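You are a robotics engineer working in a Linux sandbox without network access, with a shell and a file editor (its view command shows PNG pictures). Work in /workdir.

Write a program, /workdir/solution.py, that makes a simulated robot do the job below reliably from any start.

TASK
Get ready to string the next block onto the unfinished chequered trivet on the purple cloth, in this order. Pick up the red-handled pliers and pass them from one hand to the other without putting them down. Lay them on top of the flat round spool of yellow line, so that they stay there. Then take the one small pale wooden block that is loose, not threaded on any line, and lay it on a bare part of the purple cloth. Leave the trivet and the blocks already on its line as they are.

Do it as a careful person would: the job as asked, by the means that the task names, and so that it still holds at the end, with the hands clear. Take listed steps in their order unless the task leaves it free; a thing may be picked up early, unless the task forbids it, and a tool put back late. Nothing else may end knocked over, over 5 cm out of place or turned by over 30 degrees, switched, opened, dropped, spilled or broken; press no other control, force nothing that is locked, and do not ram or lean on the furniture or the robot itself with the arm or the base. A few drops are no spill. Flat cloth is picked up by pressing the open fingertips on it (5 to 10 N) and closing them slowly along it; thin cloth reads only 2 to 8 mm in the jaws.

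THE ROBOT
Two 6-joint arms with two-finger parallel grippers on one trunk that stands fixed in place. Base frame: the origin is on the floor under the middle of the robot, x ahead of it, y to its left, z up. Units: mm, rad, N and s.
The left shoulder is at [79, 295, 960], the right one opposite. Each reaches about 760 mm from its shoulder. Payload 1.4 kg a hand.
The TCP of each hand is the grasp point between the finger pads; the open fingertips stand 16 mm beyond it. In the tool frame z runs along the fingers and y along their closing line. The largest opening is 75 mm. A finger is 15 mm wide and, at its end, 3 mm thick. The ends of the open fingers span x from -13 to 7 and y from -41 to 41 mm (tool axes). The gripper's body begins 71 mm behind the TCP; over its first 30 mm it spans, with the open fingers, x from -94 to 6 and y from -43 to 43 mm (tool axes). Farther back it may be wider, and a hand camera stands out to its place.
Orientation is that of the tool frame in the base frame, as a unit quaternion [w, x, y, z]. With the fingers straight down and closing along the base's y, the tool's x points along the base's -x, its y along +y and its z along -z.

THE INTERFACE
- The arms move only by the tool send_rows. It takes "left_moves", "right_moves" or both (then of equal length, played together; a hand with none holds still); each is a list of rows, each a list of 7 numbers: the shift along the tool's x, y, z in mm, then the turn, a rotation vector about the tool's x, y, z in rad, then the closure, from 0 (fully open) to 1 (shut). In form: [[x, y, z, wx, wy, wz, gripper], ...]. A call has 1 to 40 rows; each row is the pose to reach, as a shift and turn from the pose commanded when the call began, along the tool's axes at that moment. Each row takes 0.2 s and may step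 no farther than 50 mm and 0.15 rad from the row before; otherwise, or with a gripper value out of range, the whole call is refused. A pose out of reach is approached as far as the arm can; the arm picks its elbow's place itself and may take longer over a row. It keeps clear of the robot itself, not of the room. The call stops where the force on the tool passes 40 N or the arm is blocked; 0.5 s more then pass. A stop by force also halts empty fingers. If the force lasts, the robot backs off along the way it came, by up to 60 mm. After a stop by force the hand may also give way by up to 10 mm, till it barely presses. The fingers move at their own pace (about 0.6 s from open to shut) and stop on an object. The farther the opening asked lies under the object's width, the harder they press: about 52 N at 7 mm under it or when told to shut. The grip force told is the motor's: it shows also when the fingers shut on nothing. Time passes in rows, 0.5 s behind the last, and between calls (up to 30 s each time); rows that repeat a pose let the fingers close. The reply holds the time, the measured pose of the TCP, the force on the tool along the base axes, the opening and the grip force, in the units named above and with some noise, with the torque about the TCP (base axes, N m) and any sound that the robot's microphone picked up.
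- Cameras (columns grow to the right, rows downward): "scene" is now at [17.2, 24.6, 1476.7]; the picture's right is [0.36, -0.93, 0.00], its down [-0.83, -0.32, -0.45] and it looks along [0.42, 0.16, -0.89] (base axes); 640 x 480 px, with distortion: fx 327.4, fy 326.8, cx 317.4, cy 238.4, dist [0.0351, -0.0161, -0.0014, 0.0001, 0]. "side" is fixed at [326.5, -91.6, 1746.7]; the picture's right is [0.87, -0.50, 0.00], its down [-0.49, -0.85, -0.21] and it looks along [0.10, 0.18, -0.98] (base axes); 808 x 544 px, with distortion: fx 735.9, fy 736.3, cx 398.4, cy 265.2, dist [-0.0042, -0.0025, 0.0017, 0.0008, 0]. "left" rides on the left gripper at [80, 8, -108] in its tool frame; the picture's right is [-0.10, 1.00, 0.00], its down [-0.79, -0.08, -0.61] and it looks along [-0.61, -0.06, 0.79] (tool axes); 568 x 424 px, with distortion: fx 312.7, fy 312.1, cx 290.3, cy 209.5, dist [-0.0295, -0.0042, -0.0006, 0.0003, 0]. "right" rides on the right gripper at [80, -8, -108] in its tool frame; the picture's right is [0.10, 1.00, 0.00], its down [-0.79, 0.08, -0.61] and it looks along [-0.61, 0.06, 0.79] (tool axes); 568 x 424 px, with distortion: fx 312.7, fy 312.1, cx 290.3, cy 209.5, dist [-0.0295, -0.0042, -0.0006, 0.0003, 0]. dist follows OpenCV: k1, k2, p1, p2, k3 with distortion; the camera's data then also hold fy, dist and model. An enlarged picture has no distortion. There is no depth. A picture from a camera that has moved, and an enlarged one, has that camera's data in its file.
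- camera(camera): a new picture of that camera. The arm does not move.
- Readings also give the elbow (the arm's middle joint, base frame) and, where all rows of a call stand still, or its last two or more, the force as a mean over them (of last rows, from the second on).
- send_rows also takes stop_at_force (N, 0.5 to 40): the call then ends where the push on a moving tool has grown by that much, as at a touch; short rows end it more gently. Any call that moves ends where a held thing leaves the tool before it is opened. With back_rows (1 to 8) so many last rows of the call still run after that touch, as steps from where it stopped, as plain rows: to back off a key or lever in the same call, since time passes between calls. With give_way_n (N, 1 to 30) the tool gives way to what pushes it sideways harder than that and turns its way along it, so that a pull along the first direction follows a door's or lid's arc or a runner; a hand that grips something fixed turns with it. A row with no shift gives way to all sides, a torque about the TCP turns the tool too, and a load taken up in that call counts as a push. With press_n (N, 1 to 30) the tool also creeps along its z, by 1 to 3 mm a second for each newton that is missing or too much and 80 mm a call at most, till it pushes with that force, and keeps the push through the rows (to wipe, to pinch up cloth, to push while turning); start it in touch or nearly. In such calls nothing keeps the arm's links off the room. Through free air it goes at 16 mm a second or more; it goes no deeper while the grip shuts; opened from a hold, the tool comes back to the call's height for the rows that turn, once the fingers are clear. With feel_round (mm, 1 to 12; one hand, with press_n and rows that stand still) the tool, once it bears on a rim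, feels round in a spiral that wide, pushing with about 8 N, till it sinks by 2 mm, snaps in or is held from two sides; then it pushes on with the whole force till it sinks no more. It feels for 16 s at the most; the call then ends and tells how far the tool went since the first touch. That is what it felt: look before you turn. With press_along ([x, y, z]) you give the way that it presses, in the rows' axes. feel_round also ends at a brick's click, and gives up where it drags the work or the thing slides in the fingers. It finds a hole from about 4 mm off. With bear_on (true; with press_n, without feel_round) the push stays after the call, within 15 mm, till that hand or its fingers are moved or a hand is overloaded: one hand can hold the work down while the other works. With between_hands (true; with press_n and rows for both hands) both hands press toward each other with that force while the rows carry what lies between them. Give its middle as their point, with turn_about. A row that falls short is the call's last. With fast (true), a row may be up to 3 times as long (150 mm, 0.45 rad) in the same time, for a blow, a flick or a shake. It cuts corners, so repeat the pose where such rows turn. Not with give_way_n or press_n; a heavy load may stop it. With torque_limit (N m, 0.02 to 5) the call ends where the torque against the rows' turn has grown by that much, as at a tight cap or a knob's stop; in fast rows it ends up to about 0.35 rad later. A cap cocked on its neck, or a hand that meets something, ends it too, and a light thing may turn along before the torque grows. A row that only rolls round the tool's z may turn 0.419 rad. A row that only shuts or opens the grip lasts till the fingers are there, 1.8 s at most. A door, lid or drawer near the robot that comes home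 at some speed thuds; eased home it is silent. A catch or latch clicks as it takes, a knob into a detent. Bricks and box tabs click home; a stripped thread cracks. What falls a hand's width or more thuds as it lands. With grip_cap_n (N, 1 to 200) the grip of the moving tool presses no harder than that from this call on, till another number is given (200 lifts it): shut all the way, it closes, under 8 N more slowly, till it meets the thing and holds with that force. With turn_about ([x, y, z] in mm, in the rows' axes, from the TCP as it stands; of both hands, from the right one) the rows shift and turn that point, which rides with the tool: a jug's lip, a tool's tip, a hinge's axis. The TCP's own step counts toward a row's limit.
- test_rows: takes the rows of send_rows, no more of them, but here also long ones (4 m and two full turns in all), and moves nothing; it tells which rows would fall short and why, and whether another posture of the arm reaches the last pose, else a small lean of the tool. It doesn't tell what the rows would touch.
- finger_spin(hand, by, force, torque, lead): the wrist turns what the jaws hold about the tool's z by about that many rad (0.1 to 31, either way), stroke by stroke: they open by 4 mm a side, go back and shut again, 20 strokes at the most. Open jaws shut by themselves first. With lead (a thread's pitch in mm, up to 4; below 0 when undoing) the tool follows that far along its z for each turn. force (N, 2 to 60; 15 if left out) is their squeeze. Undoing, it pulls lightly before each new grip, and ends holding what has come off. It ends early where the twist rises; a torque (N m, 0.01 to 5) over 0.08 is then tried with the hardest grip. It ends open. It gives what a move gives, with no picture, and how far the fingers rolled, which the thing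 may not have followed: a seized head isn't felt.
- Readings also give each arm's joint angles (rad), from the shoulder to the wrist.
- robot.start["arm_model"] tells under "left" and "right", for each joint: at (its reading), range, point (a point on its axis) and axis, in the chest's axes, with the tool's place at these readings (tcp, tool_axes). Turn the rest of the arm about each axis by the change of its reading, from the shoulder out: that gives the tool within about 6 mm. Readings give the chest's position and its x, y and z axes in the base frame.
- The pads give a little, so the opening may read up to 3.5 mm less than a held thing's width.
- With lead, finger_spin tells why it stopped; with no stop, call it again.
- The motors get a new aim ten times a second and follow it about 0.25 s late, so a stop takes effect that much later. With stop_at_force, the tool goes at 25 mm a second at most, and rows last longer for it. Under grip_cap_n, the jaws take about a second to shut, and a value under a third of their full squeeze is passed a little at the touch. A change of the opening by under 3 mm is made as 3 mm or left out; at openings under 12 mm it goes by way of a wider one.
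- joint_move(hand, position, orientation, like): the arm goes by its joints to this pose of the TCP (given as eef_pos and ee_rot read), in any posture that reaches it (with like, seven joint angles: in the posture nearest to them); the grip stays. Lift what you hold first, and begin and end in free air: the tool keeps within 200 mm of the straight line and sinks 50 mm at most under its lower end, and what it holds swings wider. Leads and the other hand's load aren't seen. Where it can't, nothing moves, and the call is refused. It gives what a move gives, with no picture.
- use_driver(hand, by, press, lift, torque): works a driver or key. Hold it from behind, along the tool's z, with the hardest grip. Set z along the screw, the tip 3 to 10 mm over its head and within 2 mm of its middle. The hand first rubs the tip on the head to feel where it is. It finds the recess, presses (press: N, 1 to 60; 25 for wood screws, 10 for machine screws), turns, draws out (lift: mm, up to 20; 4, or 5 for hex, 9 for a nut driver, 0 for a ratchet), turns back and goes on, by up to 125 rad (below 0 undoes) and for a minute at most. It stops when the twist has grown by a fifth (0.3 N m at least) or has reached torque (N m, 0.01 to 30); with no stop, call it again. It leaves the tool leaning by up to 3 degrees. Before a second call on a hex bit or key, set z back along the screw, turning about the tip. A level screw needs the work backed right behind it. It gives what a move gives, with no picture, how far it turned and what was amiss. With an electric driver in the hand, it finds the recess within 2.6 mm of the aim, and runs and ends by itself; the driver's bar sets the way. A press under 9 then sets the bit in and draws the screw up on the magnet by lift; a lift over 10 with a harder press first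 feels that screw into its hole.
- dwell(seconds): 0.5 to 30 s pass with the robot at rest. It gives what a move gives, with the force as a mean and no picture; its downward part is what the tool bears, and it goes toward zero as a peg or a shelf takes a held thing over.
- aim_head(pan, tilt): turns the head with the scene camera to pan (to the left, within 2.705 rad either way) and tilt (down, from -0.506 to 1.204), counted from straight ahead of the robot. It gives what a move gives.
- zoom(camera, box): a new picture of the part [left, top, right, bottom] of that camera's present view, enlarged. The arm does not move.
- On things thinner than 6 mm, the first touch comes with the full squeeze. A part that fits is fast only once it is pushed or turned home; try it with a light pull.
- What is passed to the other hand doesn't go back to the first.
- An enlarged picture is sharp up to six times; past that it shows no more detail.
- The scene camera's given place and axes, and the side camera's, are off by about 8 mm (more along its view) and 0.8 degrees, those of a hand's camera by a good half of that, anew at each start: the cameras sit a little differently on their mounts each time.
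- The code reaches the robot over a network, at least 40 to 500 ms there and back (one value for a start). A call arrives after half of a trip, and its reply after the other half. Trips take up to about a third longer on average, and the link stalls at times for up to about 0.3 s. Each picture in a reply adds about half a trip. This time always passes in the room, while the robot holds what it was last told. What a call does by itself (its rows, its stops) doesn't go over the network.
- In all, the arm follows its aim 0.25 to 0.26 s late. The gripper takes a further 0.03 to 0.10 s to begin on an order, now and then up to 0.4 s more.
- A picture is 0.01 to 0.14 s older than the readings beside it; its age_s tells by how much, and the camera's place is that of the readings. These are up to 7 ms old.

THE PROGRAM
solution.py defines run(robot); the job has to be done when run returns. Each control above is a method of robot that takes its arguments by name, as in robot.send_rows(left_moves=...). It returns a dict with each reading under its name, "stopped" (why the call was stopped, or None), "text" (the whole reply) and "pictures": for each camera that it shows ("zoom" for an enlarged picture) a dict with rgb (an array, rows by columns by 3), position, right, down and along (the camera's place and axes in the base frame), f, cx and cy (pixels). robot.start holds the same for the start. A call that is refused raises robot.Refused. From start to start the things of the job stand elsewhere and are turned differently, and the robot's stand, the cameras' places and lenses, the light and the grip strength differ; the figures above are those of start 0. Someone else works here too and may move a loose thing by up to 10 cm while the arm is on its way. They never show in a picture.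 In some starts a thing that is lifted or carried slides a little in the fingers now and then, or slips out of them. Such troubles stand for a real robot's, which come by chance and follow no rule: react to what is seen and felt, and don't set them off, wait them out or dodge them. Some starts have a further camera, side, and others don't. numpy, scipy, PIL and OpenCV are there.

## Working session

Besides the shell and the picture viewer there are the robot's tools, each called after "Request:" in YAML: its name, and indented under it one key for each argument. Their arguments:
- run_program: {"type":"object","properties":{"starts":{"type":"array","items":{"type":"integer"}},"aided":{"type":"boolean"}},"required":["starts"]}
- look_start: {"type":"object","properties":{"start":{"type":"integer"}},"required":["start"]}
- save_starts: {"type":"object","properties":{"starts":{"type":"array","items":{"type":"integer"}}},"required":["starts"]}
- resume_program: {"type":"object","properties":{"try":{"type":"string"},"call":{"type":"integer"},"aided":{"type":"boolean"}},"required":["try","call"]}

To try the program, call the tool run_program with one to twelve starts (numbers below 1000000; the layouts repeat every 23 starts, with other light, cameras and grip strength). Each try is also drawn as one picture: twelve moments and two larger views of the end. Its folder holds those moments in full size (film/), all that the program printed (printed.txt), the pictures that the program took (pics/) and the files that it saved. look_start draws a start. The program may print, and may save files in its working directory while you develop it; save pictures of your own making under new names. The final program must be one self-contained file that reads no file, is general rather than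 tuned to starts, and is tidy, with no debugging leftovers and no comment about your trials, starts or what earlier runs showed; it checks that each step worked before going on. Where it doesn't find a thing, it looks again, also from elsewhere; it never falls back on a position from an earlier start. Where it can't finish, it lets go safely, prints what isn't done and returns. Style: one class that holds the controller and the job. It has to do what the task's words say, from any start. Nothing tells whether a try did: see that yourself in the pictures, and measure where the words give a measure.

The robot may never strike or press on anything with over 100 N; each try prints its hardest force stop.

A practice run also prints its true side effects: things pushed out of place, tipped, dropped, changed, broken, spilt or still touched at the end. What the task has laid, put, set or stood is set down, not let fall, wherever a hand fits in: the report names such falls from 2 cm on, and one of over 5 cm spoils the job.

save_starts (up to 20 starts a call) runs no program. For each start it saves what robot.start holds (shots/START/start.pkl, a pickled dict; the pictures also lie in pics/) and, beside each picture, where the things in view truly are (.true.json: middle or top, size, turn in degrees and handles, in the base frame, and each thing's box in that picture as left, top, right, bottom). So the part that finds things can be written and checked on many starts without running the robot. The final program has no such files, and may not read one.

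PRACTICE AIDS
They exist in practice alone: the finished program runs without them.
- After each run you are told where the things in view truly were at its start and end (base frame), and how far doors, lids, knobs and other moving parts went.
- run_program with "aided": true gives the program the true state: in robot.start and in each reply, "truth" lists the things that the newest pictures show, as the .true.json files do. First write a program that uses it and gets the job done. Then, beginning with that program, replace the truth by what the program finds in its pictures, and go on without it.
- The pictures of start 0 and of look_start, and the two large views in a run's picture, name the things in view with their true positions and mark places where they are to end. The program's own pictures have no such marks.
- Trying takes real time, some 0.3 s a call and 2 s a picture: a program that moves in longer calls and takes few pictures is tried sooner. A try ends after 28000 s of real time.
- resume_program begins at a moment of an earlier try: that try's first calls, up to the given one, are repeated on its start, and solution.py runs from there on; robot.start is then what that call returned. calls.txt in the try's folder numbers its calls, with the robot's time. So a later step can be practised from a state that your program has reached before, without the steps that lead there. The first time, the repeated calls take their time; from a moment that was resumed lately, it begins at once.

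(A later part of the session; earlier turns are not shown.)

```bash
cd /workdir; cat dev/parts/d_motion.py
```

```text
class Job:
    """Drives the robot through the job."""

    def __init__(self, robot):
        self.robot = robot
        self.state = robot.start
        self.command = {hand: self.reading(hand) for hand in SIDE}   # the pose that each arm was last told
        self.trim = {hand: np.zeros(6) for hand in SIDE}             # shift and turn that commands need on top
        self.offset = {hand: np.zeros(6) for hand in SIDE}           # true shift and turn against the reading
        self.mount = {hand: (np.zeros(3), 0.0) for hand in SIDE}     # measured shift of its camera, and how surely
        self.hue = {hand: MAT_HUE for hand in SIDE}                  # of the mat, in that hand's camera
        self.asked = {hand: FULL_OPENING for hand in SIDE}           # the opening last asked for
        self.held = {hand: None for hand in SIDE}                    # name and pose in the tool frame
        self.places = dict.fromkeys(OUTLINES)                        # poses of the lying things, None if unknown
        self.last_known = {}                                         # where each of them was last known to be
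        self.seen_by = {}                                            # which hand last saw each of them
        self.mat_yaw = 0.0
        self.eye = None                                              # where the map was seen from
        self.table = self.bare = self.trivet = self.clutter = None   # masks on the map
        self.relief = np.full(MAP_SHAPE, TABLE + CLUTTER_HEIGHT)     # top of whatever stands on the table
        self.free = np.zeros(MAP_SHAPE)                              # distance to those things and the table's edge
        self.off_clutter = np.zeros(MAP_SHAPE)                       # distance to those that are not part of the job
        self.taker = None                                            # the hand that the pliers were passed to
        self.laid = {"pliers": False, "block": False}

    # ------------------------------------------------------------------------------------------ the arms

    def reading(self, hand):
        w, x, y, z = self.state[hand + "_ee_rot"]
        return np.array(self.state[hand + "_eef_pos"], float), Rotation.from_quat([x, y, z, w]).as_matrix()

    def joints(self, hand):
        return np.delete(np.array(self.state[hand + "_joint angles"], float), 2)

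    def opening(self, hand):
        return self.state[hand + "_opening"]

    def pose(self, hand):
        """Where the hand is believed to be."""
        return offset_pose(self.reading(hand), self.offset[hand])

    def solve(self, hand, pose):
        """Joint readings at which the hand truly has this pose, and the room left to the arm's limits."""
        return solve_arm(hand, offset_pose(pose, -self.offset[hand]))

    def clearance(self, hand, q, opening, held, landing=False):
        """The least gap from the hand and what it holds to the table's things and the robot's own body.

        In landing, the fingertips and what they hold may rest on whatever is under them.
        """
        pose, (shoulder, elbow, wrist, knuckle) = forward(hand, q)
        pose = offset_pose(pose, self.offset[hand])
        hull = hand_hull(opening)
        body, feet = placed(pose, hull), placed(pose, np.vstack([fingertips(opening), span_of(held)]))
        points, housings = np.concatenate([body, feet], -2), np.stack([wrist, knuckle], -2)
        underfoot = feet[..., 2] - on_map(self.relief, feet)
        gaps = [body[..., 2] - on_map(self.relief, body), np.where(landing & (underfoot > -3), np.inf, underfoot),
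                housings[..., 2] - on_map(self.relief, housings) - 50, off_plate(points), off_plate(housings) - 50,
                off_segment(points, arm_base(hand) - 70 * UP, arm_base(hand)) - 60,
                off_segment(points, shoulder, elbow) - 45,
                off_segment(body[..., hull[:, 0] > 40, :], elbow, wrist) - 40]
        return np.concatenate(gaps, -1).min(-1)

    def gap_to_other_arm(self, hand, q):
        pose, (_, elbow, wrist, knuckle) = forward(hand, q)
        own = np.vstack([hand_hull(self.opening(hand))[::3], fingertips(self.opening(hand)), span_of(self.held[hand])])
        points = np.concatenate([placed(pose, own), np.stack([wrist, knuckle, (elbow + wrist) / 2], -2)], -2)
        other = OTHER[hand]
        pose, chain = forward(other, self.joints(other))
        palm, camera_root, camera = placed(pose, np.array([[-35, 0, -45.0], [0, 0, -115], [95, 0, -115]]))
        links = [(a, b, 75) for a, b in zip(chain, chain[1:] + (palm,))] + [(camera_root, camera, 35)]
        if self.held[other]:
            links.append((*placed(pose, span_of(self.held[other])[[0, -1]]), 40))
        return np.min([off_segment(points, a, b).min(-1) - radius for a, b, radius in links], 0)

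    def send(self, hand, poses, **options):
        """Plays commanded poses as rows.  False if the call was stopped or fell short."""
        shifts, axes = compose(inverse(self.command[hand]), poses)
        rows = [np.zeros(6)]
        for goal in np.hstack([shifts, turn_of(axes)]):
            step = goal - rows[-1]
            parts = int(max(np.linalg.norm(step[:3]) / 48, np.linalg.norm(step[3:]) / 0.145)) + 1
            rows += list(np.linspace(rows[-1], goal, parts + 1)[1:])
        closure = 1 - self.asked[hand] / FULL_OPENING
        rows = [[*map(float, row), closure] for row in rows[1:41]]
        self.state = self.robot.send_rows(**{hand + "_moves": rows}, **options)
        for side in SIDE:
            if self.held[side] and self.opening(side) < 2.5:
                self.last_known[self.held[side][0]], self.held[side] = self.pose(side)[0], None
        if self.state["stopped"] or "as far as the arm can" in self.state["text"]:
            self.command[hand], self.trim[hand] = self.reading(hand), np.zeros(6)
            return False
        self.command[hand] = compose(self.command[hand], (np.array(rows[-1][:3]), turned(rows[-1][3:6])))
        return True

    def follow(self, hand, path, pace, learn=True):
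        """Follows a path of joint readings at about pace mm a row, easing in and out.

        Each joint is led by its friction's play and by the load's sag; what error is left trims later commands.
        """
        (positions, axes), _ = forward(hand, path)
        efforts = np.max([np.linalg.norm(np.diff(positions, axis=0), axis=1) / pace,
                          angle_between(axes[:-1], axes[1:]) / 0.08, np.abs(np.diff(path, axis=0)).max(1) / 0.08], 0)
        done = np.concatenate([[0], np.cumsum(efforts + 1e-6)])
        legs = np.linspace(0, done[-1], int(done[-1] / 23) + 2)
        weight = WEIGHTS[self.held[hand][0]] if self.held[hand] else 0.0
        last, lead = path[0], np.zeros(6)
        for begin, end in zip(legs, legs[1:]):
            share = np.linspace(0, 1, int(1.5 * (end - begin)) + 3)[1:]
            at = begin + (end - begin) * share ** 2 * (3 - 2 * share)
            aims = np.stack([np.interp(at, done, joint) for joint in path.T], 1)
            for aim in aims:
                moves = np.abs(aim - last) > 2e-3
                lead, last = np.where(moves, np.sign(aim - last), lead), np.where(moves, aim, last)
                aim += lead * play(hand, aim) - sag(hand, aim, weight)
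            if not self.send(hand, offset_pose(forward(hand, aims)[0], self.trim[hand])):
                return False
        if learn:
            position, reached = self.reading(hand)
            error = np.concatenate([positions[-1] - position, turn_of(axes[-1] @ reached.T)])
            limit = np.repeat([25, 0.08], 3)
            self.trim[hand] = np.clip(self.trim[hand] + 0.5 * error, -limit, limit)
        return True

    def line(self, hand, goal, pace=10, learn=True, start=None):
        """Goes straight to a pose, from the hand's own or from the one that it is pressing towards."""
        position, axes = start or self.pose(hand)
        share = np.linspace(0, 1, 16)[:, None]
        path, room = self.solve(hand, (position + share * (goal[0] - position),
                                       turned(share * turn_of(goal[1] @ axes.T)) @ axes))
        return room[3:].min() > -2 and self.follow(hand, path, pace, learn)

    def travel(self, hand, goal):
        """Goes to a pose along a curve in joint space that keeps clear of everything, and a load over bare table."""
        start, (end, room) = self.joints(hand), self.solve(hand, goal)
        if room < 0:
            return False
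        share = np.linspace(0, 1, 31)[:, None]
        bows = np.hstack([3 * share * (1 - share) ** 2, 3 * share ** 2 * (1 - share)])

        def paths(bends):
            return start + share * (end - start) + bows @ bends.reshape(-1, 2, 6)

        def gaps(q):
            return np.minimum(self.clearance(hand, q, self.opening(hand), self.held[hand]),
                              self.gap_to_other_arm(hand, q))

        def cost(bends):
            q = paths(bends)
            positions, gap = forward(hand, q)[0][0], gaps(q)
            fall = short_of(on_map(self.free, positions), 50) / 12 + (positions[..., 2] - TABLE) / 60
            return (np.linalg.norm(np.diff(positions, axis=1), axis=2).sum(1) / 100
                    + np.linalg.norm(np.diff(q, axis=1), axis=2).sum(1) + bool(self.held[hand]) * fall.mean(1)
                    + (short_of(gap, 40) ** 2).mean(1) / 30 + short_of(gap.min(1), least + 4)
                    + short_of(joint_room(q), 6).mean(1) * 3 + short_of(joint_room(q), 0).max(1) * 5)

        least = min(gaps(np.stack([start, end])).min(), 28) - 8
        for spread in (0.2, 0.7):
            path = paths(minimise(cost, np.zeros(12), spread, rounds=12, count=80)[0])[0]
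            if gaps(path).min() >= least:
                return self.follow(hand, path, 16 if self.held[hand] else 30)
        return False

    def rise(self, hand):
        """Draws the hand back from the table, as far as it needs to and has room to."""
        distances = np.arange(0, 91, 10.0)
        poses = backed_off(self.pose(hand), distances)
        q, room = self.solve(hand, poses)
        gap = self.clearance(hand, q, self.opening(hand), self.held[hand])
        goal = cheapest(short_of(gap, 50) + 10 * short_of(room, 1) + distances / 100, poses)[1]
        return np.linalg.norm(goal[0] - poses[0][0]) < 1 or self.line(hand, goal, pace=7)

    def park(self, hand):
        """Takes an empty hand out of the way of the other one and of the head's view."""
        position, yaw = PARKING[hand]
        if not self.held[hand] and np.linalg.norm(self.pose(hand)[0] - position) > 40:
            self.rise(hand)
            self.travel(hand, (position, pointing_down(yaw, 0.1)))

    def grip(self, hand, opening, force=200):
        """Sets the opening and waits for the fingers."""
        self.asked[hand] = float(np.clip(opening, 0, FULL_OPENING))
        position, axes = self.command[hand]
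        self.send(hand, (position[None], axes[None]), grip_cap_n=force)

    # ------------------------------------------------------------------------------------------ the cameras

    def picture(self, camera, box=None):
        reply = self.robot.camera(camera=camera) if box is None else self.robot.zoom(camera=camera, box=box)
        picture = dict(reply["pictures"][camera if box is None else "zoom"])
        axes = np.stack([picture["right"], picture["down"], picture["along"]], 1)
        picture["pose"] = np.array(picture["position"], float), turned(turn_of(axes))
        return picture

    def hand_picture(self, hand):
        """A picture of a hand's camera, posed in the tool frame.  Open fingers show how the camera truly sits."""
        picture = self.picture(hand)
        if not self.holder("pliers"):
            self.hue[hand] = hue_of_mat(picture["rgb"], self.hue[hand])
        picture["layers"] = colour_layers(picture["rgb"], self.hue[hand])
        position, axes = picture["pose"] = compose(inverse(self.reading(hand)), picture["pose"])
        if self.opening(hand) > FULL_OPENING - 0.6 and self.mount[hand][1] < 0.8:
            (shift, _), match, _ = fit_outline(picture, finger_outline(), (np.zeros(3), np.eye(3)), [4, 4, 4, 0, 0, 0], 1.5)
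            if match > max(self.mount[hand][1], 0.4):
                self.mount[hand] = -shift, match
        picture["pose"] = position + self.mount[hand][0], axes
        return hidden(picture, gripper_pieces(self.opening(hand)))

    def look(self, hand):
        """A hand picture of the table, placed in the base frame after levelling the hand by the mat's weave."""
        picture = self.hand_picture(hand)
        if self.held[hand]:
            self.check_grip(hand, picture)
            picture = hidden(picture, pieces_of(self.held[hand]))
        self.offset[hand] = weave_offset(picture, self.reading(hand), self.mat_yaw, self.offset[hand])
        return dict(picture, pose=compose(self.pose(hand), picture["pose"]))

    def check_grip(self, hand, picture):
        """Measures how held pliers sit in the fingers, for they may slide or swing."""
        name, pose = self.held[hand]
        if name == "pliers":
            for seen, match, share in fit_held_pliers(picture, pose, [6, 4, 5, 0.05, 0.1, 0.1], pads_on(pose)):
                if match > 0.65 and share > 0.25 and (np.abs(pads_on(seen)) < [90, 7, 12]).all():
                    self.held[hand] = name, seen
                    break

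    def survey(self):
        """Maps the table with the head's camera and notes where the things lie."""
        for hand in SIDE:
            self.park(hand)
        self.state = self.robot.aim_head(pan=0.25, tilt=1.0)
        pictures = [self.picture("scene")]
        for column, row in project(pictures[0], SURVEY_SPOTS).astype(int).tolist():
            pictures.append(self.picture("scene", [column - 110, row - 82, column + 110, row + 83]))
        plan = plan_view(pictures)
        layers = plan["layers"] = colour_layers(plan["rgb"], hue_of_mat(plan["rgb"], MAT_HUE))
        mat = largest(grown(blur(layers["mat"], 2.5) > 0.5, -2))
        if self.table is None:
            self.eye, self.mat_yaw = plan["pose"][0], weave_yaw(plan, mat)
            self.table = filled(largest(grown(mat, -8)), convex=True)
            purple = blur(layers["cloth"], 1) > 0.4
            cloth = filled(largest(grown(purple, 2)), convex=True)
            self.bare = cloth & purple
            self.trivet = grown(grown(cloth & ~purple, -3), 3)
            row, column = np.unravel_index(blur(distance_from(~self.bare), 4).argmax(), MAP_SHAPE)
            self.places["cloth"] = lying(*(MAP_ORIGIN + MAP_CELL * np.array([column, row])), 0.0, TABLE + 2)
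        if not any(self.held.values()):
            things = filled(grown(self.table, -14) & ~grown(mat, 2)) & ~grown(self.bare | self.trivet, 6)
            self.clutter = grown(grown(things, -8), 8)
        self.seen_by.clear()
        self.note("spool", self.find(plan, "spool", self.where("spool")) or self.places["spool"])
        if not self.holder("pliers"):
            pliers = self.find(plan, "pliers", self.where("pliers"))
            if self.laid["pliers"] and pliers and self.off_centre(pliers) > WELL_LAID + 10:
                self.laid = dict.fromkeys(self.laid, False)
            self.note("pliers", pliers or self.laid["pliers"] and self.places["pliers"] or None)
        if not self.holder("block"):
            self.note("block", self.find(plan, "block", self.where("block")))

    def find(self, picture, name, where):
        """The pose of a thing in a picture, or None.  Once passed, the pliers may also lie on the spool."""
        spool = self.places["spool"]
        if name == "pliers" and self.taker and spool:
            pliers = find_thing(picture, name, where & grown(footprint("spool", spool), 40), spool[0][2])
            if pliers and self.off_centre(pliers) < SPOOL_RADIUS:
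                return pliers
        return find_thing(picture, name, where)

    def off_centre(self, pliers):
        """How far the pliers' balance point is from the middle of the spool's top; inf if they lie lower."""
        spool = self.places["spool"][0]
        return level_distance(placed(pliers, BALANCE["pliers"][None])[0], spool) if pliers[0][2] > spool[2] else np.inf

    def where(self, name):
        """The part of the map where it is worth looking for a thing."""
        near = within(arm_base("left"), 790) | within(arm_base("right"), 790)
        where = near & (distance_from(self.table) < 60) & ~grown(self.trivet, 3)
        if name == "block":
            where &= self.table & ~self.clutter & (distance_from(self.trivet) > 14)
            for other in ("spool", "pliers"):
                if self.places[other]:
                    where &= ~footprint(other, self.places[other])
        return where

    def note(self, name, pose):
        """Puts a thing on the map, or takes it off, and works out the relief anew."""
        self.places[name] = pose
        if pose:
            self.last_known[name] = pose[0]
        if pose and name in ("spool", "pliers"):
            self.clutter = grown(grown(self.clutter & (distance_from(footprint(name, pose)) > 18), -8), 8)
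        raised = level_grid(MAP_ORIGIN, MAP_CELL, MAP_SHAPE, TABLE + CLUTTER_HEIGHT) - self.eye
        rims = on_map(self.clutter, self.eye + raised * (TABLE - self.eye[2]) / raised[..., 2:])
        solids = [(self.trivet, 11), (self.clutter | rims, CLUTTER_HEIGHT)]
        if self.places["spool"]:
            solids.append((footprint("spool", self.places["spool"]), SPOOL_HEIGHT))
        if self.laid["pliers"]:
            solids.append((footprint("pliers", self.places["pliers"]), SPOOL_HEIGHT + 2 * PLIERS_HALF_HEIGHT))
        distances = [distance_from(mask) for mask, _ in solids]
        self.relief = TABLE + np.max([height * (distance < 4 + height / 4)
                                      for distance, (_, height) in zip(distances, solids)], 0)
        self.off_clutter = distances[1]
        self.free = np.min(distances + [0.6 * (distance_from(~self.table) - 50)], 0)

    def lookouts(self, hand, name):
        """Poses from which a hand sees the table piece by piece, beginning where a thing was last known to be."""
        spots = level_grid(MAP_ORIGIN + 70, 150, (9, 6), TABLE).reshape(-1, 3)
        spots = spots[on_map(self.table, spots) & (level_distance(spots, arm_base(hand)) < 720)]
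        first = self.last_known.get(name, arm_base(hand) + [180, 0, 0]) * [1, 1, 0] + TABLE * UP
        veer, tilt, distance = grid_of([0, -0.6, 0.6], np.radians(np.arange(-40, 46, 5)), [130, 170])
        for spot in [first, *spots[np.argsort(level_distance(spots, first))][:7]]:
            away = spot - arm_base(hand)
            axes = pointing_down(np.arctan2(away[1], away[0]) + veer, tilt)
            poses = spot - distance[:, None] * axes[..., 2], axes
            q, room = self.solve(hand, poses)
            gap = self.clearance(hand, q, self.opening(hand), self.held[hand])
            cost, pose = cheapest(np.where((room > 6) & (gap > 35), veer ** 2 + (tilt + 0.2) ** 2 - distance / 200, np.inf), poses)
            if cost < np.inf:
                yield spot, pose

    def locate(self, name, hands):
        """Finds a thing that is not on the map: from the head and, failing that, from these hands."""
        if not self.places[name]:
            self.survey()
        for hand in hands:
            for spot, pose in self.lookouts(hand, name):
                if self.places[name]:
                    return True
                if self.travel(hand, pose):
                    self.note(name, self.find(self.look(hand), name, self.where(name) & within(spot, 220)))
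            if not self.places[name]:
                self.park(hand)
        return bool(self.places[name])

    def sight(self, hand, name):
        """Looks at a thing or a place from a hand and notes where it is.  False if it is not to be seen.

        At a hand's first sight, a small difference from the map is taken as the hand's own error.
        """
        picture, expected = self.look(hand), self.places[name]
        first, self.seen_by[name] = self.seen_by.get(name) != hand, hand
        if name == "table":
            return True
        if name == "cloth":
            seen = track_cloth(picture, self.bare, expected)
            if seen:
                self.offset[hand][:2] += (expected[0] - seen[0])[:2]
            return bool(seen) or not first
        if not first and share_in_view(picture, name, expected) < LEAST_SHARE[name]:
            return True
        seen = track_thing(picture, name, expected, 14 if first else 6)
        if not seen:
            seen = self.find(picture, name, self.where(name) & within(expected[0], 170))
        if not (seen or first) and shows_colour(picture, name, expected):
            return True
        if seen and first and name != "pliers" and level_distance(seen[0], expected[0]) < 32:
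            self.offset[hand][:2] += (expected[0] - seen[0])[:2]
            seen = np.append(expected[0][:2], seen[0][2]), seen[1]
        self.note(name, seen)
        return bool(seen)
```

```bash
cd /workdir; cat dev/parts/e_plan.py; cat dev/brief.sh dev/build.sh dev/ed.py dev/show.py
```

```text
    # ------------------------------------------------------------------------------------------ choosing poses
    # Each plan gives (cost, tool pose, opening, ...) for a thing's pose; the cost is inf where it can't be done.

    def approach_cost(self, hand, poses, opening, held, wanted_gap):
        """Cost of working at these poses and of coming down to them."""
        cost = 0.4 * angle_between(poses[1], self.pose(hand)[1])
        for distance in (0, 30, HOVER):
            q, room = self.solve(hand, backed_off(poses, distance))
            gap = self.clearance(hand, q, opening, held, landing=True)
            cost = cost + np.where((room < 2) | (gap < 4), np.inf, (short_of(room, 15) / 10) ** 2
                                   + (short_of(gap, wanted_gap) / 7) ** 2)
        return cost

    def laying(self, hand, place, held=None):
        """How to lay what the hand holds, or would hold, on a place; the opening is that for letting go."""
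        name, grip = held = held or self.held[hand]
        yaw, pitch, lean = grid_of(np.radians(np.arange(0, 360, 10)), [0, -0.8, 0.8, -1.6, 1.6, -2.6, 2.6], [0, -1.3, 1.3])
        slant = np.stack([lean, pitch, 0 * yaw], 1)
        axes = turned(yaw[:, None] * UP) @ grip[1].T @ turned(slant * SLANTS[name])
        poses = place[0] - axes @ placed(grip, BALANCE[name][None])[0], axes
        span = placed(poses, span_of(held))
        opening = self.opening(hand) + 9 if held is self.held[hand] else {"pliers": 60, "block": 35}[name]
        feet = np.concatenate([span, placed(poses, fingertips(opening - 9))], 1)
        lowest = np.where(level_distance(feet, place[0]) < SPOOL_RADIUS, feet[..., 2], np.inf).min(1)
        poses[0][:, 2] += place[0][2] - lowest
        cost = self.approach_cost(hand, poses, opening, held, 18) + dot(slant, slant)
        if name == "block":
            cost += (short_of(on_map(distance_from(self.trivet), span).min(1), 16) / 6) ** 2
        else:
            cost += (short_of(on_map(self.off_clutter, span).min(1), 25) / 9) ** 2
            if self.places["block"]:
                block = self.places["block"][0]
                ways = [off_segment(span, block, block + 160 * unit((end - block) * [1, 1, 0])).min(1)
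                        for end in (self.places["cloth"][0], arm_base(self.nearest_hand("cloth")))]
                cost += (short_of(np.min(ways, 0), 70) / 16) ** 2
        return *cheapest(cost, poses), opening

    def laying_costs(self, hand, name, place, spots, flips, tilts):
        """What laying a thing would cost after each grasp: so far along it, with the hand so turned and so tilted."""
        grasps, index = np.unique(np.stack(np.broadcast_arrays(spots, flips, tilts), 1), axis=0, return_inverse=True)
        grips = (inverse(standing(np.array([spot, 0, 0]), pointing_down(flip, tilt), 0, -ORIGIN_HEIGHT[name]))
                 for spot, flip, tilt in grasps)
        return np.array([self.laying(hand, place, (name, grip))[0] for grip in grips])[index.ravel()]

    def nearest_hand(self, name):
        return min(SIDE, key=lambda hand: level_distance(self.places[name][0], arm_base(hand)))

    def pliers_grasp(self, hand, pliers):
        """How to take lying pliers, if it can be with their handles in view.

        The first hand takes the head and leaves their middle free for the second.
        """
        flip, tilt, lean, skew = grid_of([0, np.pi], np.radians(np.arange(-30, 46, 7.5)),
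                                         [0, -0.12, 0.12, -0.22, 0.22], [0, -0.25, 0.25])
        yaw = yaw_of(pliers) + flip + skew
        axes = turned(lean[:, None] * heading(yaw)) @ pointing_down(yaw, tilt)
        awkward = flip + ((tilt + 0.1) / 0.45) ** 2 + (lean / 0.08) ** 2 + (skew / 0.15) ** 2
        plans = []
        for spot, extra in ({-18: 0, 0: 1, -40: 1.5, 50: 3} if self.taker else {50: 0, -45: 3, -62: 6}).items():
            opening = 55.0 if spot > 30 else FULL_OPENING
            poses = standing(placed(pliers, np.array([[spot, 0, 0]]))[0], axes, opening, pliers[0][2] - PLIERS_HALF_HEIGHT)
            cost = self.approach_cost(hand, poses, opening, None, 25) + awkward + extra
            cost[(spot * np.cos(flip) <= 0) & (tilt < -0.3)] = np.inf     # the gripper's body would come down on them
            if self.taker and cost.min() < np.inf:
                good = cost < cost.min() + 8
                cost[good] += self.laying_costs(hand, "pliers", self.places["spool"], spot, flip[good], tilt[good])
                cost[~good] = np.inf
            plans.append((*cheapest(cost, poses), opening))
        return min(plans, key=lambda plan: plan[0])

    def taking(self, taker, held_at):
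        """How to take pliers that the other hand holds so far along them, so that they can be laid on the spool.

        The pose is given against the pliers' far face, and the fingers go a little deeper than on a table.
        """
        spots = [spot for spot in (0, -22, -40, 50) if abs(spot - held_at) > 30]
        spot, flip, tilt = grid_of(spots, [0, np.pi], np.radians(np.arange(0, 36, 7)))
        cost = (self.laying_costs(taker, "pliers", self.places["spool"], spot, flip, tilt) + flip + (tilt / 0.35) ** 2
                + ((spot + 20) / 18) ** 2 + (short_of(np.abs(spot - held_at), 46) / 4) ** 2)
        return cheapest(cost, standing(spot[:, None] * [1.0, 0, 0], pointing_down(flip, tilt), 0, -PLIERS_HALF_HEIGHT - 3.5))

    def meeting(self, giver, taker, grip):
        """Where the giver offers the pliers: low over bare table, with room for both arms."""
        pliers = self.held[giver][1]
        far_face = compose(pliers, TURNED_OVER)
        stances = {giver: [compose(pliers, backed_off(inverse(pliers), distance)) for distance in (0, HOVER)],
                   taker: [compose(far_face, backed_off(grip, distance)) for distance in (0, STAND_OFF)]}
        free = self.free
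        if self.places["block"]:
            free = np.minimum(free, 30 + distance_from(footprint("block", self.places["block"])))

        def offers(choices):
            yaw, tilt, roll = choices[..., 3:].T
            axes = pointing_down(SIDE[giver] * (yaw - np.pi / 2), np.pi / 2 + tilt) @ turned(SIDE[giver] * roll[..., None] * UP)
            return choices[..., :3] - axes @ pliers[0], axes

        def cost(choices):
            offer = offers(choices)
            total = (0.5 * choices[:, 3] ** 2 + choices[:, 4] ** 2 + ((choices[:, 2] - TABLE) / 70) ** 2
                     + (short_of(on_map(free, choices[:, :3]), 75) / 25) ** 2)
            for hand, poses in stances.items():
                for pose in poses:
                    q, room = self.solve(hand, compose(offer, pose))
                    gap = self.clearance(hand, q, FULL_OPENING, self.held[hand])
                    total += (short_of(room, 20) / 6) ** 2 + (short_of(gap, 50) / 10) ** 2
            return total

        searches = [minimise(cost, [520, 30, 880, 0, 0, roll], [90, 90, 25, 0.4, 0.2, 0.3], rounds=18)
                    for roll in (-1.4, 0, 1.4)]
        return offers(min(searches, key=lambda search: search[1])[0])

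    def block_grasp(self, hand, block):
        """How to take the lying block so that it can be laid on the cloth."""
        flip, skew, tilt = grid_of([0, np.pi], np.radians(np.arange(-18, 19, 6)), np.radians(np.arange(-20, 43, 4)))
        awkward = (skew / 0.2) ** 2 + (tilt / 0.6) ** 2 + self.laying_costs(hand, "block", self.places["cloth"], 0, 0, tilt)
        plans = []
        for across, width in ((0, BLOCK[1]), (np.pi / 2, BLOCK[0])):
            opening = width + 22
            poses = standing(block[0], pointing_down(yaw_of(block) + across + flip + skew, tilt), opening, TABLE)
            plans.append((*cheapest(self.approach_cost(hand, poses, opening, None, 18) + awkward + across, poses), opening))
        return min(plans, key=lambda plan: plan[0])

    def block_pull(self, hand, block):
        """How to hook shut fingers over a far block's edge and slide it nearer; the plan ends with the way to slide it."""
        away = block[0] - arm_base(hand)
        yaw, tilt, roll, veer, length, beyond = grid_of(
            np.arctan2(away[1], away[0]) + np.radians([-30, -15, 0, 15, 30]), np.radians(np.arange(32, 61, 4)),
            [-np.pi / 2, np.pi / 2], np.radians([-18, 0, 18]), [50, 75, 100], [5, 8, 12])
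        axes = pointing_down(yaw, tilt) @ turned(roll[:, None] * UP)
        far_edge = (heading(yaw) @ block[1] @ HULLS["block"].T).max(1)
        tip_height = short_of(beyond * np.tan(np.radians(80) - tilt), BLOCK[2])
        poses = standing(block[0] + (far_edge + beyond)[:, None] * heading(yaw) - 7 * axes[..., 2], axes, 0, TABLE + tip_height)
        way = -length[:, None] * heading(yaw + veer)
        goal = block[0] + way + short_of(BLOCK[2] / np.tan(np.radians(80) - tilt), beyond)[:, None] * heading(yaw)
        reach = level_distance(goal, arm_base(self.nearest_hand("cloth")))
        cost = (self.approach_cost(hand, poses, 0, None, 15) + self.approach_cost(hand, (poses[0] + way, axes), 0, None, 15)
                + (np.maximum(reach - 600, 0) / 18) ** 2 + (short_of(on_map(self.free, goal), 55) / 12) ** 2
                + (short_of(on_map(self.free, goal - way / 2), 30) / 5) ** 2
                + (veer / 0.3) ** 2 + length / 60 + (tilt / 0.9) ** 2 + ((12 - beyond) / 3.5) ** 2)
        return *cheapest(cost, poses), 0.0, way[np.argmin(cost)]
#!/bin/bash
# brief.sh RUN [width] : the log without plain moves and repeats
grep -v -E ' move [lr] | grip [lr] |^ *[0-9.]+ +< [a-z_]+ +None|(grasp|taking|pull) (left|right) \(inf' /workdir/runs/${1/_/_start}/dbg.txt | sed -E "s/  +/ /g; s/\[ /[/g; s/\. / /g; s/\.\]/]/g; s/\.0,/,/g; s/np\.//g; s/'//g; s/ x\[[^]]*\]//g; s/( [0-9.-]+\/[0-9.]+){4,}/ ../g; s/\.[0-9] / /g" | awk '{k=$0; sub(/^ *[0-9.]+ /,"",k); if (k!=p1 && k!=p2 && k!=p3) print; p3=p2; p2=p1; p1=k}' | cut -c1-${2:-150}
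#!/bin/bash
cat /workdir/dev/parts/[a-z]_*.py > /workdir/dev/job.py
import glob
def sub(a,b,n=1):
    hits=[p for p in sorted(glob.glob('/workdir/dev/parts/*.py')) if a in open(p).read()]
    total=sum(open(p).read().count(a) for p in hits); assert total==n,(a,total)
    for p in hits: s=open(p).read(); open(p,'w').write(s.replace(a,b))
def between(a,b,new):
    hits=[p for p in sorted(glob.glob('/workdir/dev/parts/*.py')) if a in open(p).read()]; assert len(hits)==1,(a,hits)
    s=open(hits[0]).read(); assert s.count(a)==1,a; i=s.index(a); j=s.index(b,i+1) if b else len(s); open(hits[0],'w').write(s[:i]+new+s[j:])
"""show.py RUN idx... : logged pictures with their fits; sN: survey N"""
import sys; sys.path.insert(0,'/workdir/dev')
from harness import *
import glob
ims=[]; L=None
for a in sys.argv[1:]:
    if '_' in a: run='/workdir/runs/'+a.replace('_','_start') if 'start' not in a else '/workdir/runs/'+a; L=load(run); continue
    if a[0]=='s':
        m=pickle.load(open(run+'/maps.pkl','rb'))[int(a[1:])]; p=planof(L,m['at']); im=(255*(p['rgb'][...,::-1]/255.)**.75).astype(np.uint8).copy()
        for k,c in (('table',(255,255,0)),('clutter',(255,0,0)),('bare',(0,255,255)),('trivet',(255,255,255))):
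            cv2.drawContours(im,cv2.findContours(np.unpackbits(m[k]).reshape(MAP_SHAPE),1,1)[0],-1,c,1)
        for k,v in m['places'].items():
            if v and k in OUTLINES: draw(p,OUTLINES[k][0],v,im)
            elif v: cv2.circle(im,tuple(map(int,cells(v[0]))),3,(0,255,0),-1)
        ims.append(im[190:790,:520]); continue
    l=L[int(a)]; p=dict(l['pic']); im=(255*(p['rgb'][...,::-1]/255.)**.75).astype(np.uint8).copy()
    for pose,o,r,g in l['fits']: draw(dict(p,pose=pose),o,r[0],im,col=(0,255,0) if r[1]>.5 else (255,200,0))
    cv2.putText(im,a+' '+' '.join('%.2f'%f[2][1] for f in l['fits']),(4,16),0,.5,(255,255,255),1); ims.append(im)
sheet(ims,min(len(ims),3 if len(ims)!=4 else 2))
```

Request:
run_program:
  starts: [8,3,5,7]
  aided: true

```text
start 8: the program ran to its end; ended at 378 s after 127 calls; force stops 0; side effects: none; picture: runs/013_start8/film.png
truly, at the start (base frame, mm): pliers middle [322.0, 297.0, 768.0], turned -93.0 degrees; line spool middle [618.0, -54.0, 771.0], turned 124.0 degrees; pale wooden block middle [711.0, -13.0, 764.0], turned -103.0 degrees; microfibre cloth middle [562.0, 216.0, 761.0], its own corners [[527.0, 336.0, 762.0], [452.0, 153.0, 762.0], [598.0, 93.0, 762.0], [672.0, 282.0, 762.0]], 100% lying open; block pair middle [497.0, 191.0, 767.0], turned to -0.1 degrees (shut 0.0, open 16.0); block pair middle [505.0, 216.0, 767.0], turned to -0.1 degrees (shut 0.0, open 16.0); block pair middle [512.0, 241.0, 767.0], turned to -1.5 degrees (shut 0.0, open 16.0); block pair middle [520.0, 265.0, 767.0], turned to 0.0 degrees (shut 0.0, open 16.0); inner strung block middle [523.0, 186.0, 766.0], turned -17.0 degrees; outer strung block middle [516.0, 160.0, 766.0], turned -3.0 degrees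; block pair middle [530.0, 208.0, 766.0], turned to -0.1 degrees (shut 0.0, open 16.0); working line middle [495.0, 116.0, 762.0]; block pair middle [537.0, 233.0, 766.0], turned to -0.8 degrees (shut 0.0, open 16.0); block pair middle [527.0, 290.0, 767.0], turned to 0.1 degrees (shut 0.0, open 16.0); block pair middle [544.0, 258.0, 766.0], turned to 0.0 degrees (shut 0.0, open 16.0); block pair middle [547.0, 176.0, 766.0], turned to -0.1 degrees (shut 0.0, open 16.0)
truly, at the end (base frame, mm): pliers middle [601.0, -54.0, 790.0], turned 28.0 degrees; line spool middle [621.0, -52.0, 771.0], turned 123.0 degrees; pale wooden block middle [570.0, 129.0, 767.0], turned -93.0 degrees; microfibre cloth middle [563.0, 216.0, 761.0], its own corners [[527.0, 336.0, 762.0], [455.0, 152.0, 762.0], [599.0, 93.0, 762.0], [672.0, 281.0, 762.0]], 100% lying open
truly, parts that move: block pair turns from 0 (shut) to 16 (open) degrees: -0.1 at the start, -0.1 to -0 on the way, -0 at the end; block pair turns from 0 (shut) to 16 (open) degrees: -0.1 at the start, -0.1 to -0 on the way, -0 at the end; block pair turns from 0 (shut) to 16 (open) degrees: -1.5 at the start, -1.5 to -1.5 on the way, -1.5 at the end; block pair turns from 0 (shut) to 16 (open) degrees: 0 at the start, 0 to 0.1 on the way, 0.1 at the end; block pair turns from 0 (shut) to 16 (open) degrees: -0.1 at the start, -0.1 to -0 on the way, -0 at the end; block pair turns from 0 (shut) to 16 (open) degrees: -0.8 at the start, -0.8 to -0.8 on the way, -0.8 at the end; block pair turns from 0 (shut) to 16 (open) degrees: 0.1 at the start, 0.1 to 0.1 on the way, 0.1 at the end; block pair turns from 0 (shut) to 16 (open) degrees: 0 at the start, 0 to 0 on the way, 0 at the end

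start 3: the program ran to its end; ended at 322 s after 111 calls; force stops 0; side effects: none; picture: runs/013_start3/film.png
truly, at the start (base frame, mm): pliers middle [271.0, 418.0, 768.0], turned 121.0 degrees; line spool middle [583.0, -72.0, 771.0], turned 70.0 degrees; pale wooden block middle [700.0, 93.0, 764.0], turned -146.0 degrees; microfibre cloth middle [562.0, 216.0, 761.0], its own corners [[527.0, 336.0, 762.0], [452.0, 153.0, 762.0], [598.0, 93.0, 762.0], [672.0, 282.0, 762.0]], 100% lying open; block pair middle [497.0, 191.0, 767.0], turned to -0.1 degrees (shut 0.0, open 16.0); block pair middle [505.0, 216.0, 767.0], turned to -0.1 degrees (shut 0.0, open 16.0); block pair middle [512.0, 241.0, 767.0], turned to -1.5 degrees (shut 0.0, open 16.0); block pair middle [520.0, 265.0, 767.0], turned to 0.0 degrees (shut 0.0, open 16.0); inner strung block middle [523.0, 186.0, 766.0], turned -17.0 degrees; outer strung block middle [517.0, 160.0, 766.0], turned -3.0 degrees; block pair middle [530.0, 208.0, 766.0], turned to -0.1 degrees (shut 0.0, open 16.0); working line middle [495.0, 116.0, 762.0]; block pair middle [527.0, 290.0, 767.0], turned to 0.1 degrees (shut 0.0, open 16.0); block pair middle [537.0, 233.0, 766.0], turned to -0.8 degrees (shut 0.0, open 16.0); block pair middle [545.0, 258.0, 766.0], turned to 0.0 degrees (shut 0.0, open 16.0); block pair middle [547.0, 176.0, 766.0], turned to -0.1 degrees (shut 0.0, open 16.0)
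truly, at the end (base frame, mm): pliers middle [563.0, -74.0, 790.0], turned 20.0 degrees; line spool middle [585.0, -72.0, 771.0], turned 71.0 degrees; pale wooden block middle [581.0, 127.0, 767.0], turned -159.0 degrees; microfibre cloth middle [562.0, 216.0, 761.0], its own corners [[527.0, 336.0, 762.0], [453.0, 152.0, 762.0], [599.0, 94.0, 762.0], [672.0, 282.0, 762.0]], 100% lying open; spool line middle [552.0, -123.0, 764.0]
truly, parts that move: block pair turns from 0 (shut) to 16 (open) degrees: -0.1 at the start, -0.1 to -0 on the way, -0 at the end; block pair turns from 0 (shut) to 16 (open) degrees: -0.1 at the start, -0.1 to -0 on the way, -0 at the end; block pair turns from 0 (shut) to 16 (open) degrees: -1.5 at the start, -1.5 to -1.5 on the way, -1.5 at the end; block pair turns from 0 (shut) to 16 (open) degrees: 0 at the start, 0 to 0.1 on the way, 0.1 at the end; block pair turns from 0 (shut) to 16 (open) degrees: -0.1 at the start, -0.1 to -0 on the way, -0 at the end; block pair turns from 0 (shut) to 16 (open) degrees: 0.1 at the start, 0.1 to 0.1 on the way, 0.1 at the end; block pair turns from 0 (shut) to 16 (open) degrees: -0.8 at the start, -0.8 to -0.8 on the way, -0.8 at the end; block pair turns from 0 (shut) to 16 (open) degrees: 0 at the start, 0 to 0.1 on the way, 0.1 at the end

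start 5: the program ran to its end; ended at 433 s after 133 calls; force stops 0; side effects: none; picture: runs/013_start5/film.png
truly, at the start (base frame, mm): pliers middle [228.0, 334.0, 768.0], turned -47.0 degrees; line spool middle [602.0, 40.0, 771.0], turned 57.0 degrees; pale wooden block middle [709.0, 131.0, 764.0], turned 30.0 degrees; microfibre cloth middle [491.0, 216.0, 761.0], its own corners [[456.0, 336.0, 762.0], [381.0, 153.0, 762.0], [527.0, 93.0, 762.0], [601.0, 282.0, 762.0]], 100% lying open; threading needle middle [447.0, 34.0, 761.0], turned -35.0 degrees; working line middle [424.0, 116.0, 762.0]; block pair middle [434.0, 216.0, 767.0], turned to -0.1 degrees (shut 0.0, open 16.0); block pair middle [442.0, 241.0, 767.0], turned to -1.5 degrees (shut 0.0, open 16.0); block pair middle [427.0, 191.0, 767.0], turned to -0.1 degrees (shut 0.0, open 16.0); block pair middle [449.0, 265.0, 767.0], turned to 0.0 degrees (shut 0.0, open 16.0); block pair middle [457.0, 290.0, 767.0], turned to 0.1 degrees (shut 0.0, open 16.0); block pair middle [459.0, 208.0, 766.0], turned to -0.1 degrees (shut 0.0, open 16.0); inner strung block middle [452.0, 186.0, 766.0], turned -17.0 degrees; block pair middle [466.0, 233.0, 766.0], turned to -0.8 degrees (shut 0.0, open 16.0); block pair middle [474.0, 258.0, 766.0], turned to 0.0 degrees (shut 0.0, open 16.0); outer strung block middle [446.0, 160.0, 766.0], turned -3.0 degrees
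truly, at the end (base frame, mm): pliers middle [588.0, 41.0, 790.0], turned 31.0 degrees; line spool middle [602.0, 40.0, 771.0], turned 57.0 degrees; pale wooden block middle [507.0, 121.0, 767.0], turned 37.0 degrees; microfibre cloth middle [492.0, 216.0, 761.0], its own corners [[456.0, 336.0, 762.0], [383.0, 152.0, 762.0], [528.0, 94.0, 762.0], [601.0, 282.0, 762.0]], 100% lying open
truly, parts that move: block pair turns from 0 (shut) to 16 (open) degrees: -0.1 at the start, -0.1 to -0 on the way, -0 at the end; block pair turns from 0 (shut) to 16 (open) degrees: -1.5 at the start, -1.5 to -1.5 on the way, -1.5 at the end; block pair turns from 0 (shut) to 16 (open) degrees: -0.1 at the start, -0.1 to -0 on the way, -0 at the end; block pair turns from 0 (shut) to 16 (open) degrees: 0 at the start, 0 to 0.1 on the way, 0.1 at the end; block pair turns from 0 (shut) to 16 (open) degrees: 0.1 at the start, 0.1 to 0.1 on the way, 0.1 at the end; block pair turns from 0 (shut) to 16 (open) degrees: -0.1 at the start, -0.1 to -0 on the way, -0 at the end; block pair turns from 0 (shut) to 16 (open) degrees: -0.8 at the start, -0.8 to -0.8 on the way, -0.8 at the end; block pair turns from 0 (shut) to 16 (open) degrees: 0 at the start, 0 to 0 on the way, 0 at the end

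start 7: the program ran to its end; ended at 381 s after 126 calls; force stops 0; side effects: none; picture: runs/013_start7/film.png
truly, at the start (base frame, mm): pliers middle [228.0, 317.0, 768.0], turned -46.0 degrees; line spool middle [557.0, -103.0, 771.0], turned 35.0 degrees; pale wooden block middle [709.0, -11.0, 764.0], turned 85.0 degrees; microfibre cloth middle [562.0, 216.0, 761.0], its own corners [[527.0, 336.0, 762.0], [452.0, 153.0, 762.0], [598.0, 93.0, 762.0], [672.0, 282.0, 762.0]], 100% lying open; spool line middle [500.0, -124.0, 763.0]; block pair middle [497.0, 191.0, 767.0], turned to -0.1 degrees (shut 0.0, open 16.0); working line middle [495.0, 116.0, 762.0]; block pair middle [505.0, 216.0, 767.0], turned to -0.1 degrees (shut 0.0, open 16.0); outer strung block middle [517.0, 160.0, 766.0], turned -3.0 degrees; block pair middle [512.0, 241.0, 767.0], turned to -1.5 degrees (shut 0.0, open 16.0); inner strung block middle [523.0, 186.0, 766.0], turned -17.0 degrees; block pair middle [530.0, 208.0, 766.0], turned to -0.1 degrees (shut 0.0, open 16.0); block pair middle [520.0, 265.0, 767.0], turned to 0.0 degrees (shut 0.0, open 16.0); block pair middle [537.0, 233.0, 766.0], turned to -0.8 degrees (shut 0.0, open 16.0); block pair middle [547.0, 176.0, 766.0], turned to -0.1 degrees (shut 0.0, open 16.0); block pair middle [527.0, 290.0, 767.0], turned to 0.1 degrees (shut 0.0, open 16.0)
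truly, at the end (base frame, mm): pliers middle [535.0, -120.0, 790.0], turned 49.0 degrees; line spool middle [553.0, -100.0, 771.0], turned 34.0 degrees; pale wooden block middle [575.0, 128.0, 767.0], turned 81.0 degrees; microfibre cloth middle [563.0, 215.0, 761.0], its own corners [[527.0, 336.0, 762.0], [455.0, 151.0, 762.0], [600.0, 94.0, 762.0], [672.0, 282.0, 762.0]], 100% lying open; spool line middle [496.0, -121.0, 763.0]
truly, parts that move: block pair turns from 0 (shut) to 16 (open) degrees: -0.1 at the start, -0.1 to -0 on the way, -0 at the end; block pair turns from 0 (shut) to 16 (open) degrees: -0.1 at the start, -0.1 to -0 on the way, -0 at the end; block pair turns from 0 (shut) to 16 (open) degrees: -1.5 at the start, -1.5 to -1.5 on the way, -1.5 at the end; block pair turns from 0 (shut) to 16 (open) degrees: -0.1 at the start, -0.1 to -0 on the way, -0 at the end; block pair turns from 0 (shut) to 16 (open) degrees: 0 at the start, 0 to 0.1 on the way, 0.1 at the end; block pair turns from 0 (shut) to 16 (open) degrees: -0.8 at the start, -0.8 to -0.8 on the way, -0.8 at the end; block pair turns from 0 (shut) to 16 (open) degrees: -0.1 at the start, -0.1 to -0 on the way, -0 at the end; block pair turns from 0 (shut) to 16 (open) degrees: 0.1 at the start, 0.1 to 0.1 on the way, 0.1 at the end
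```

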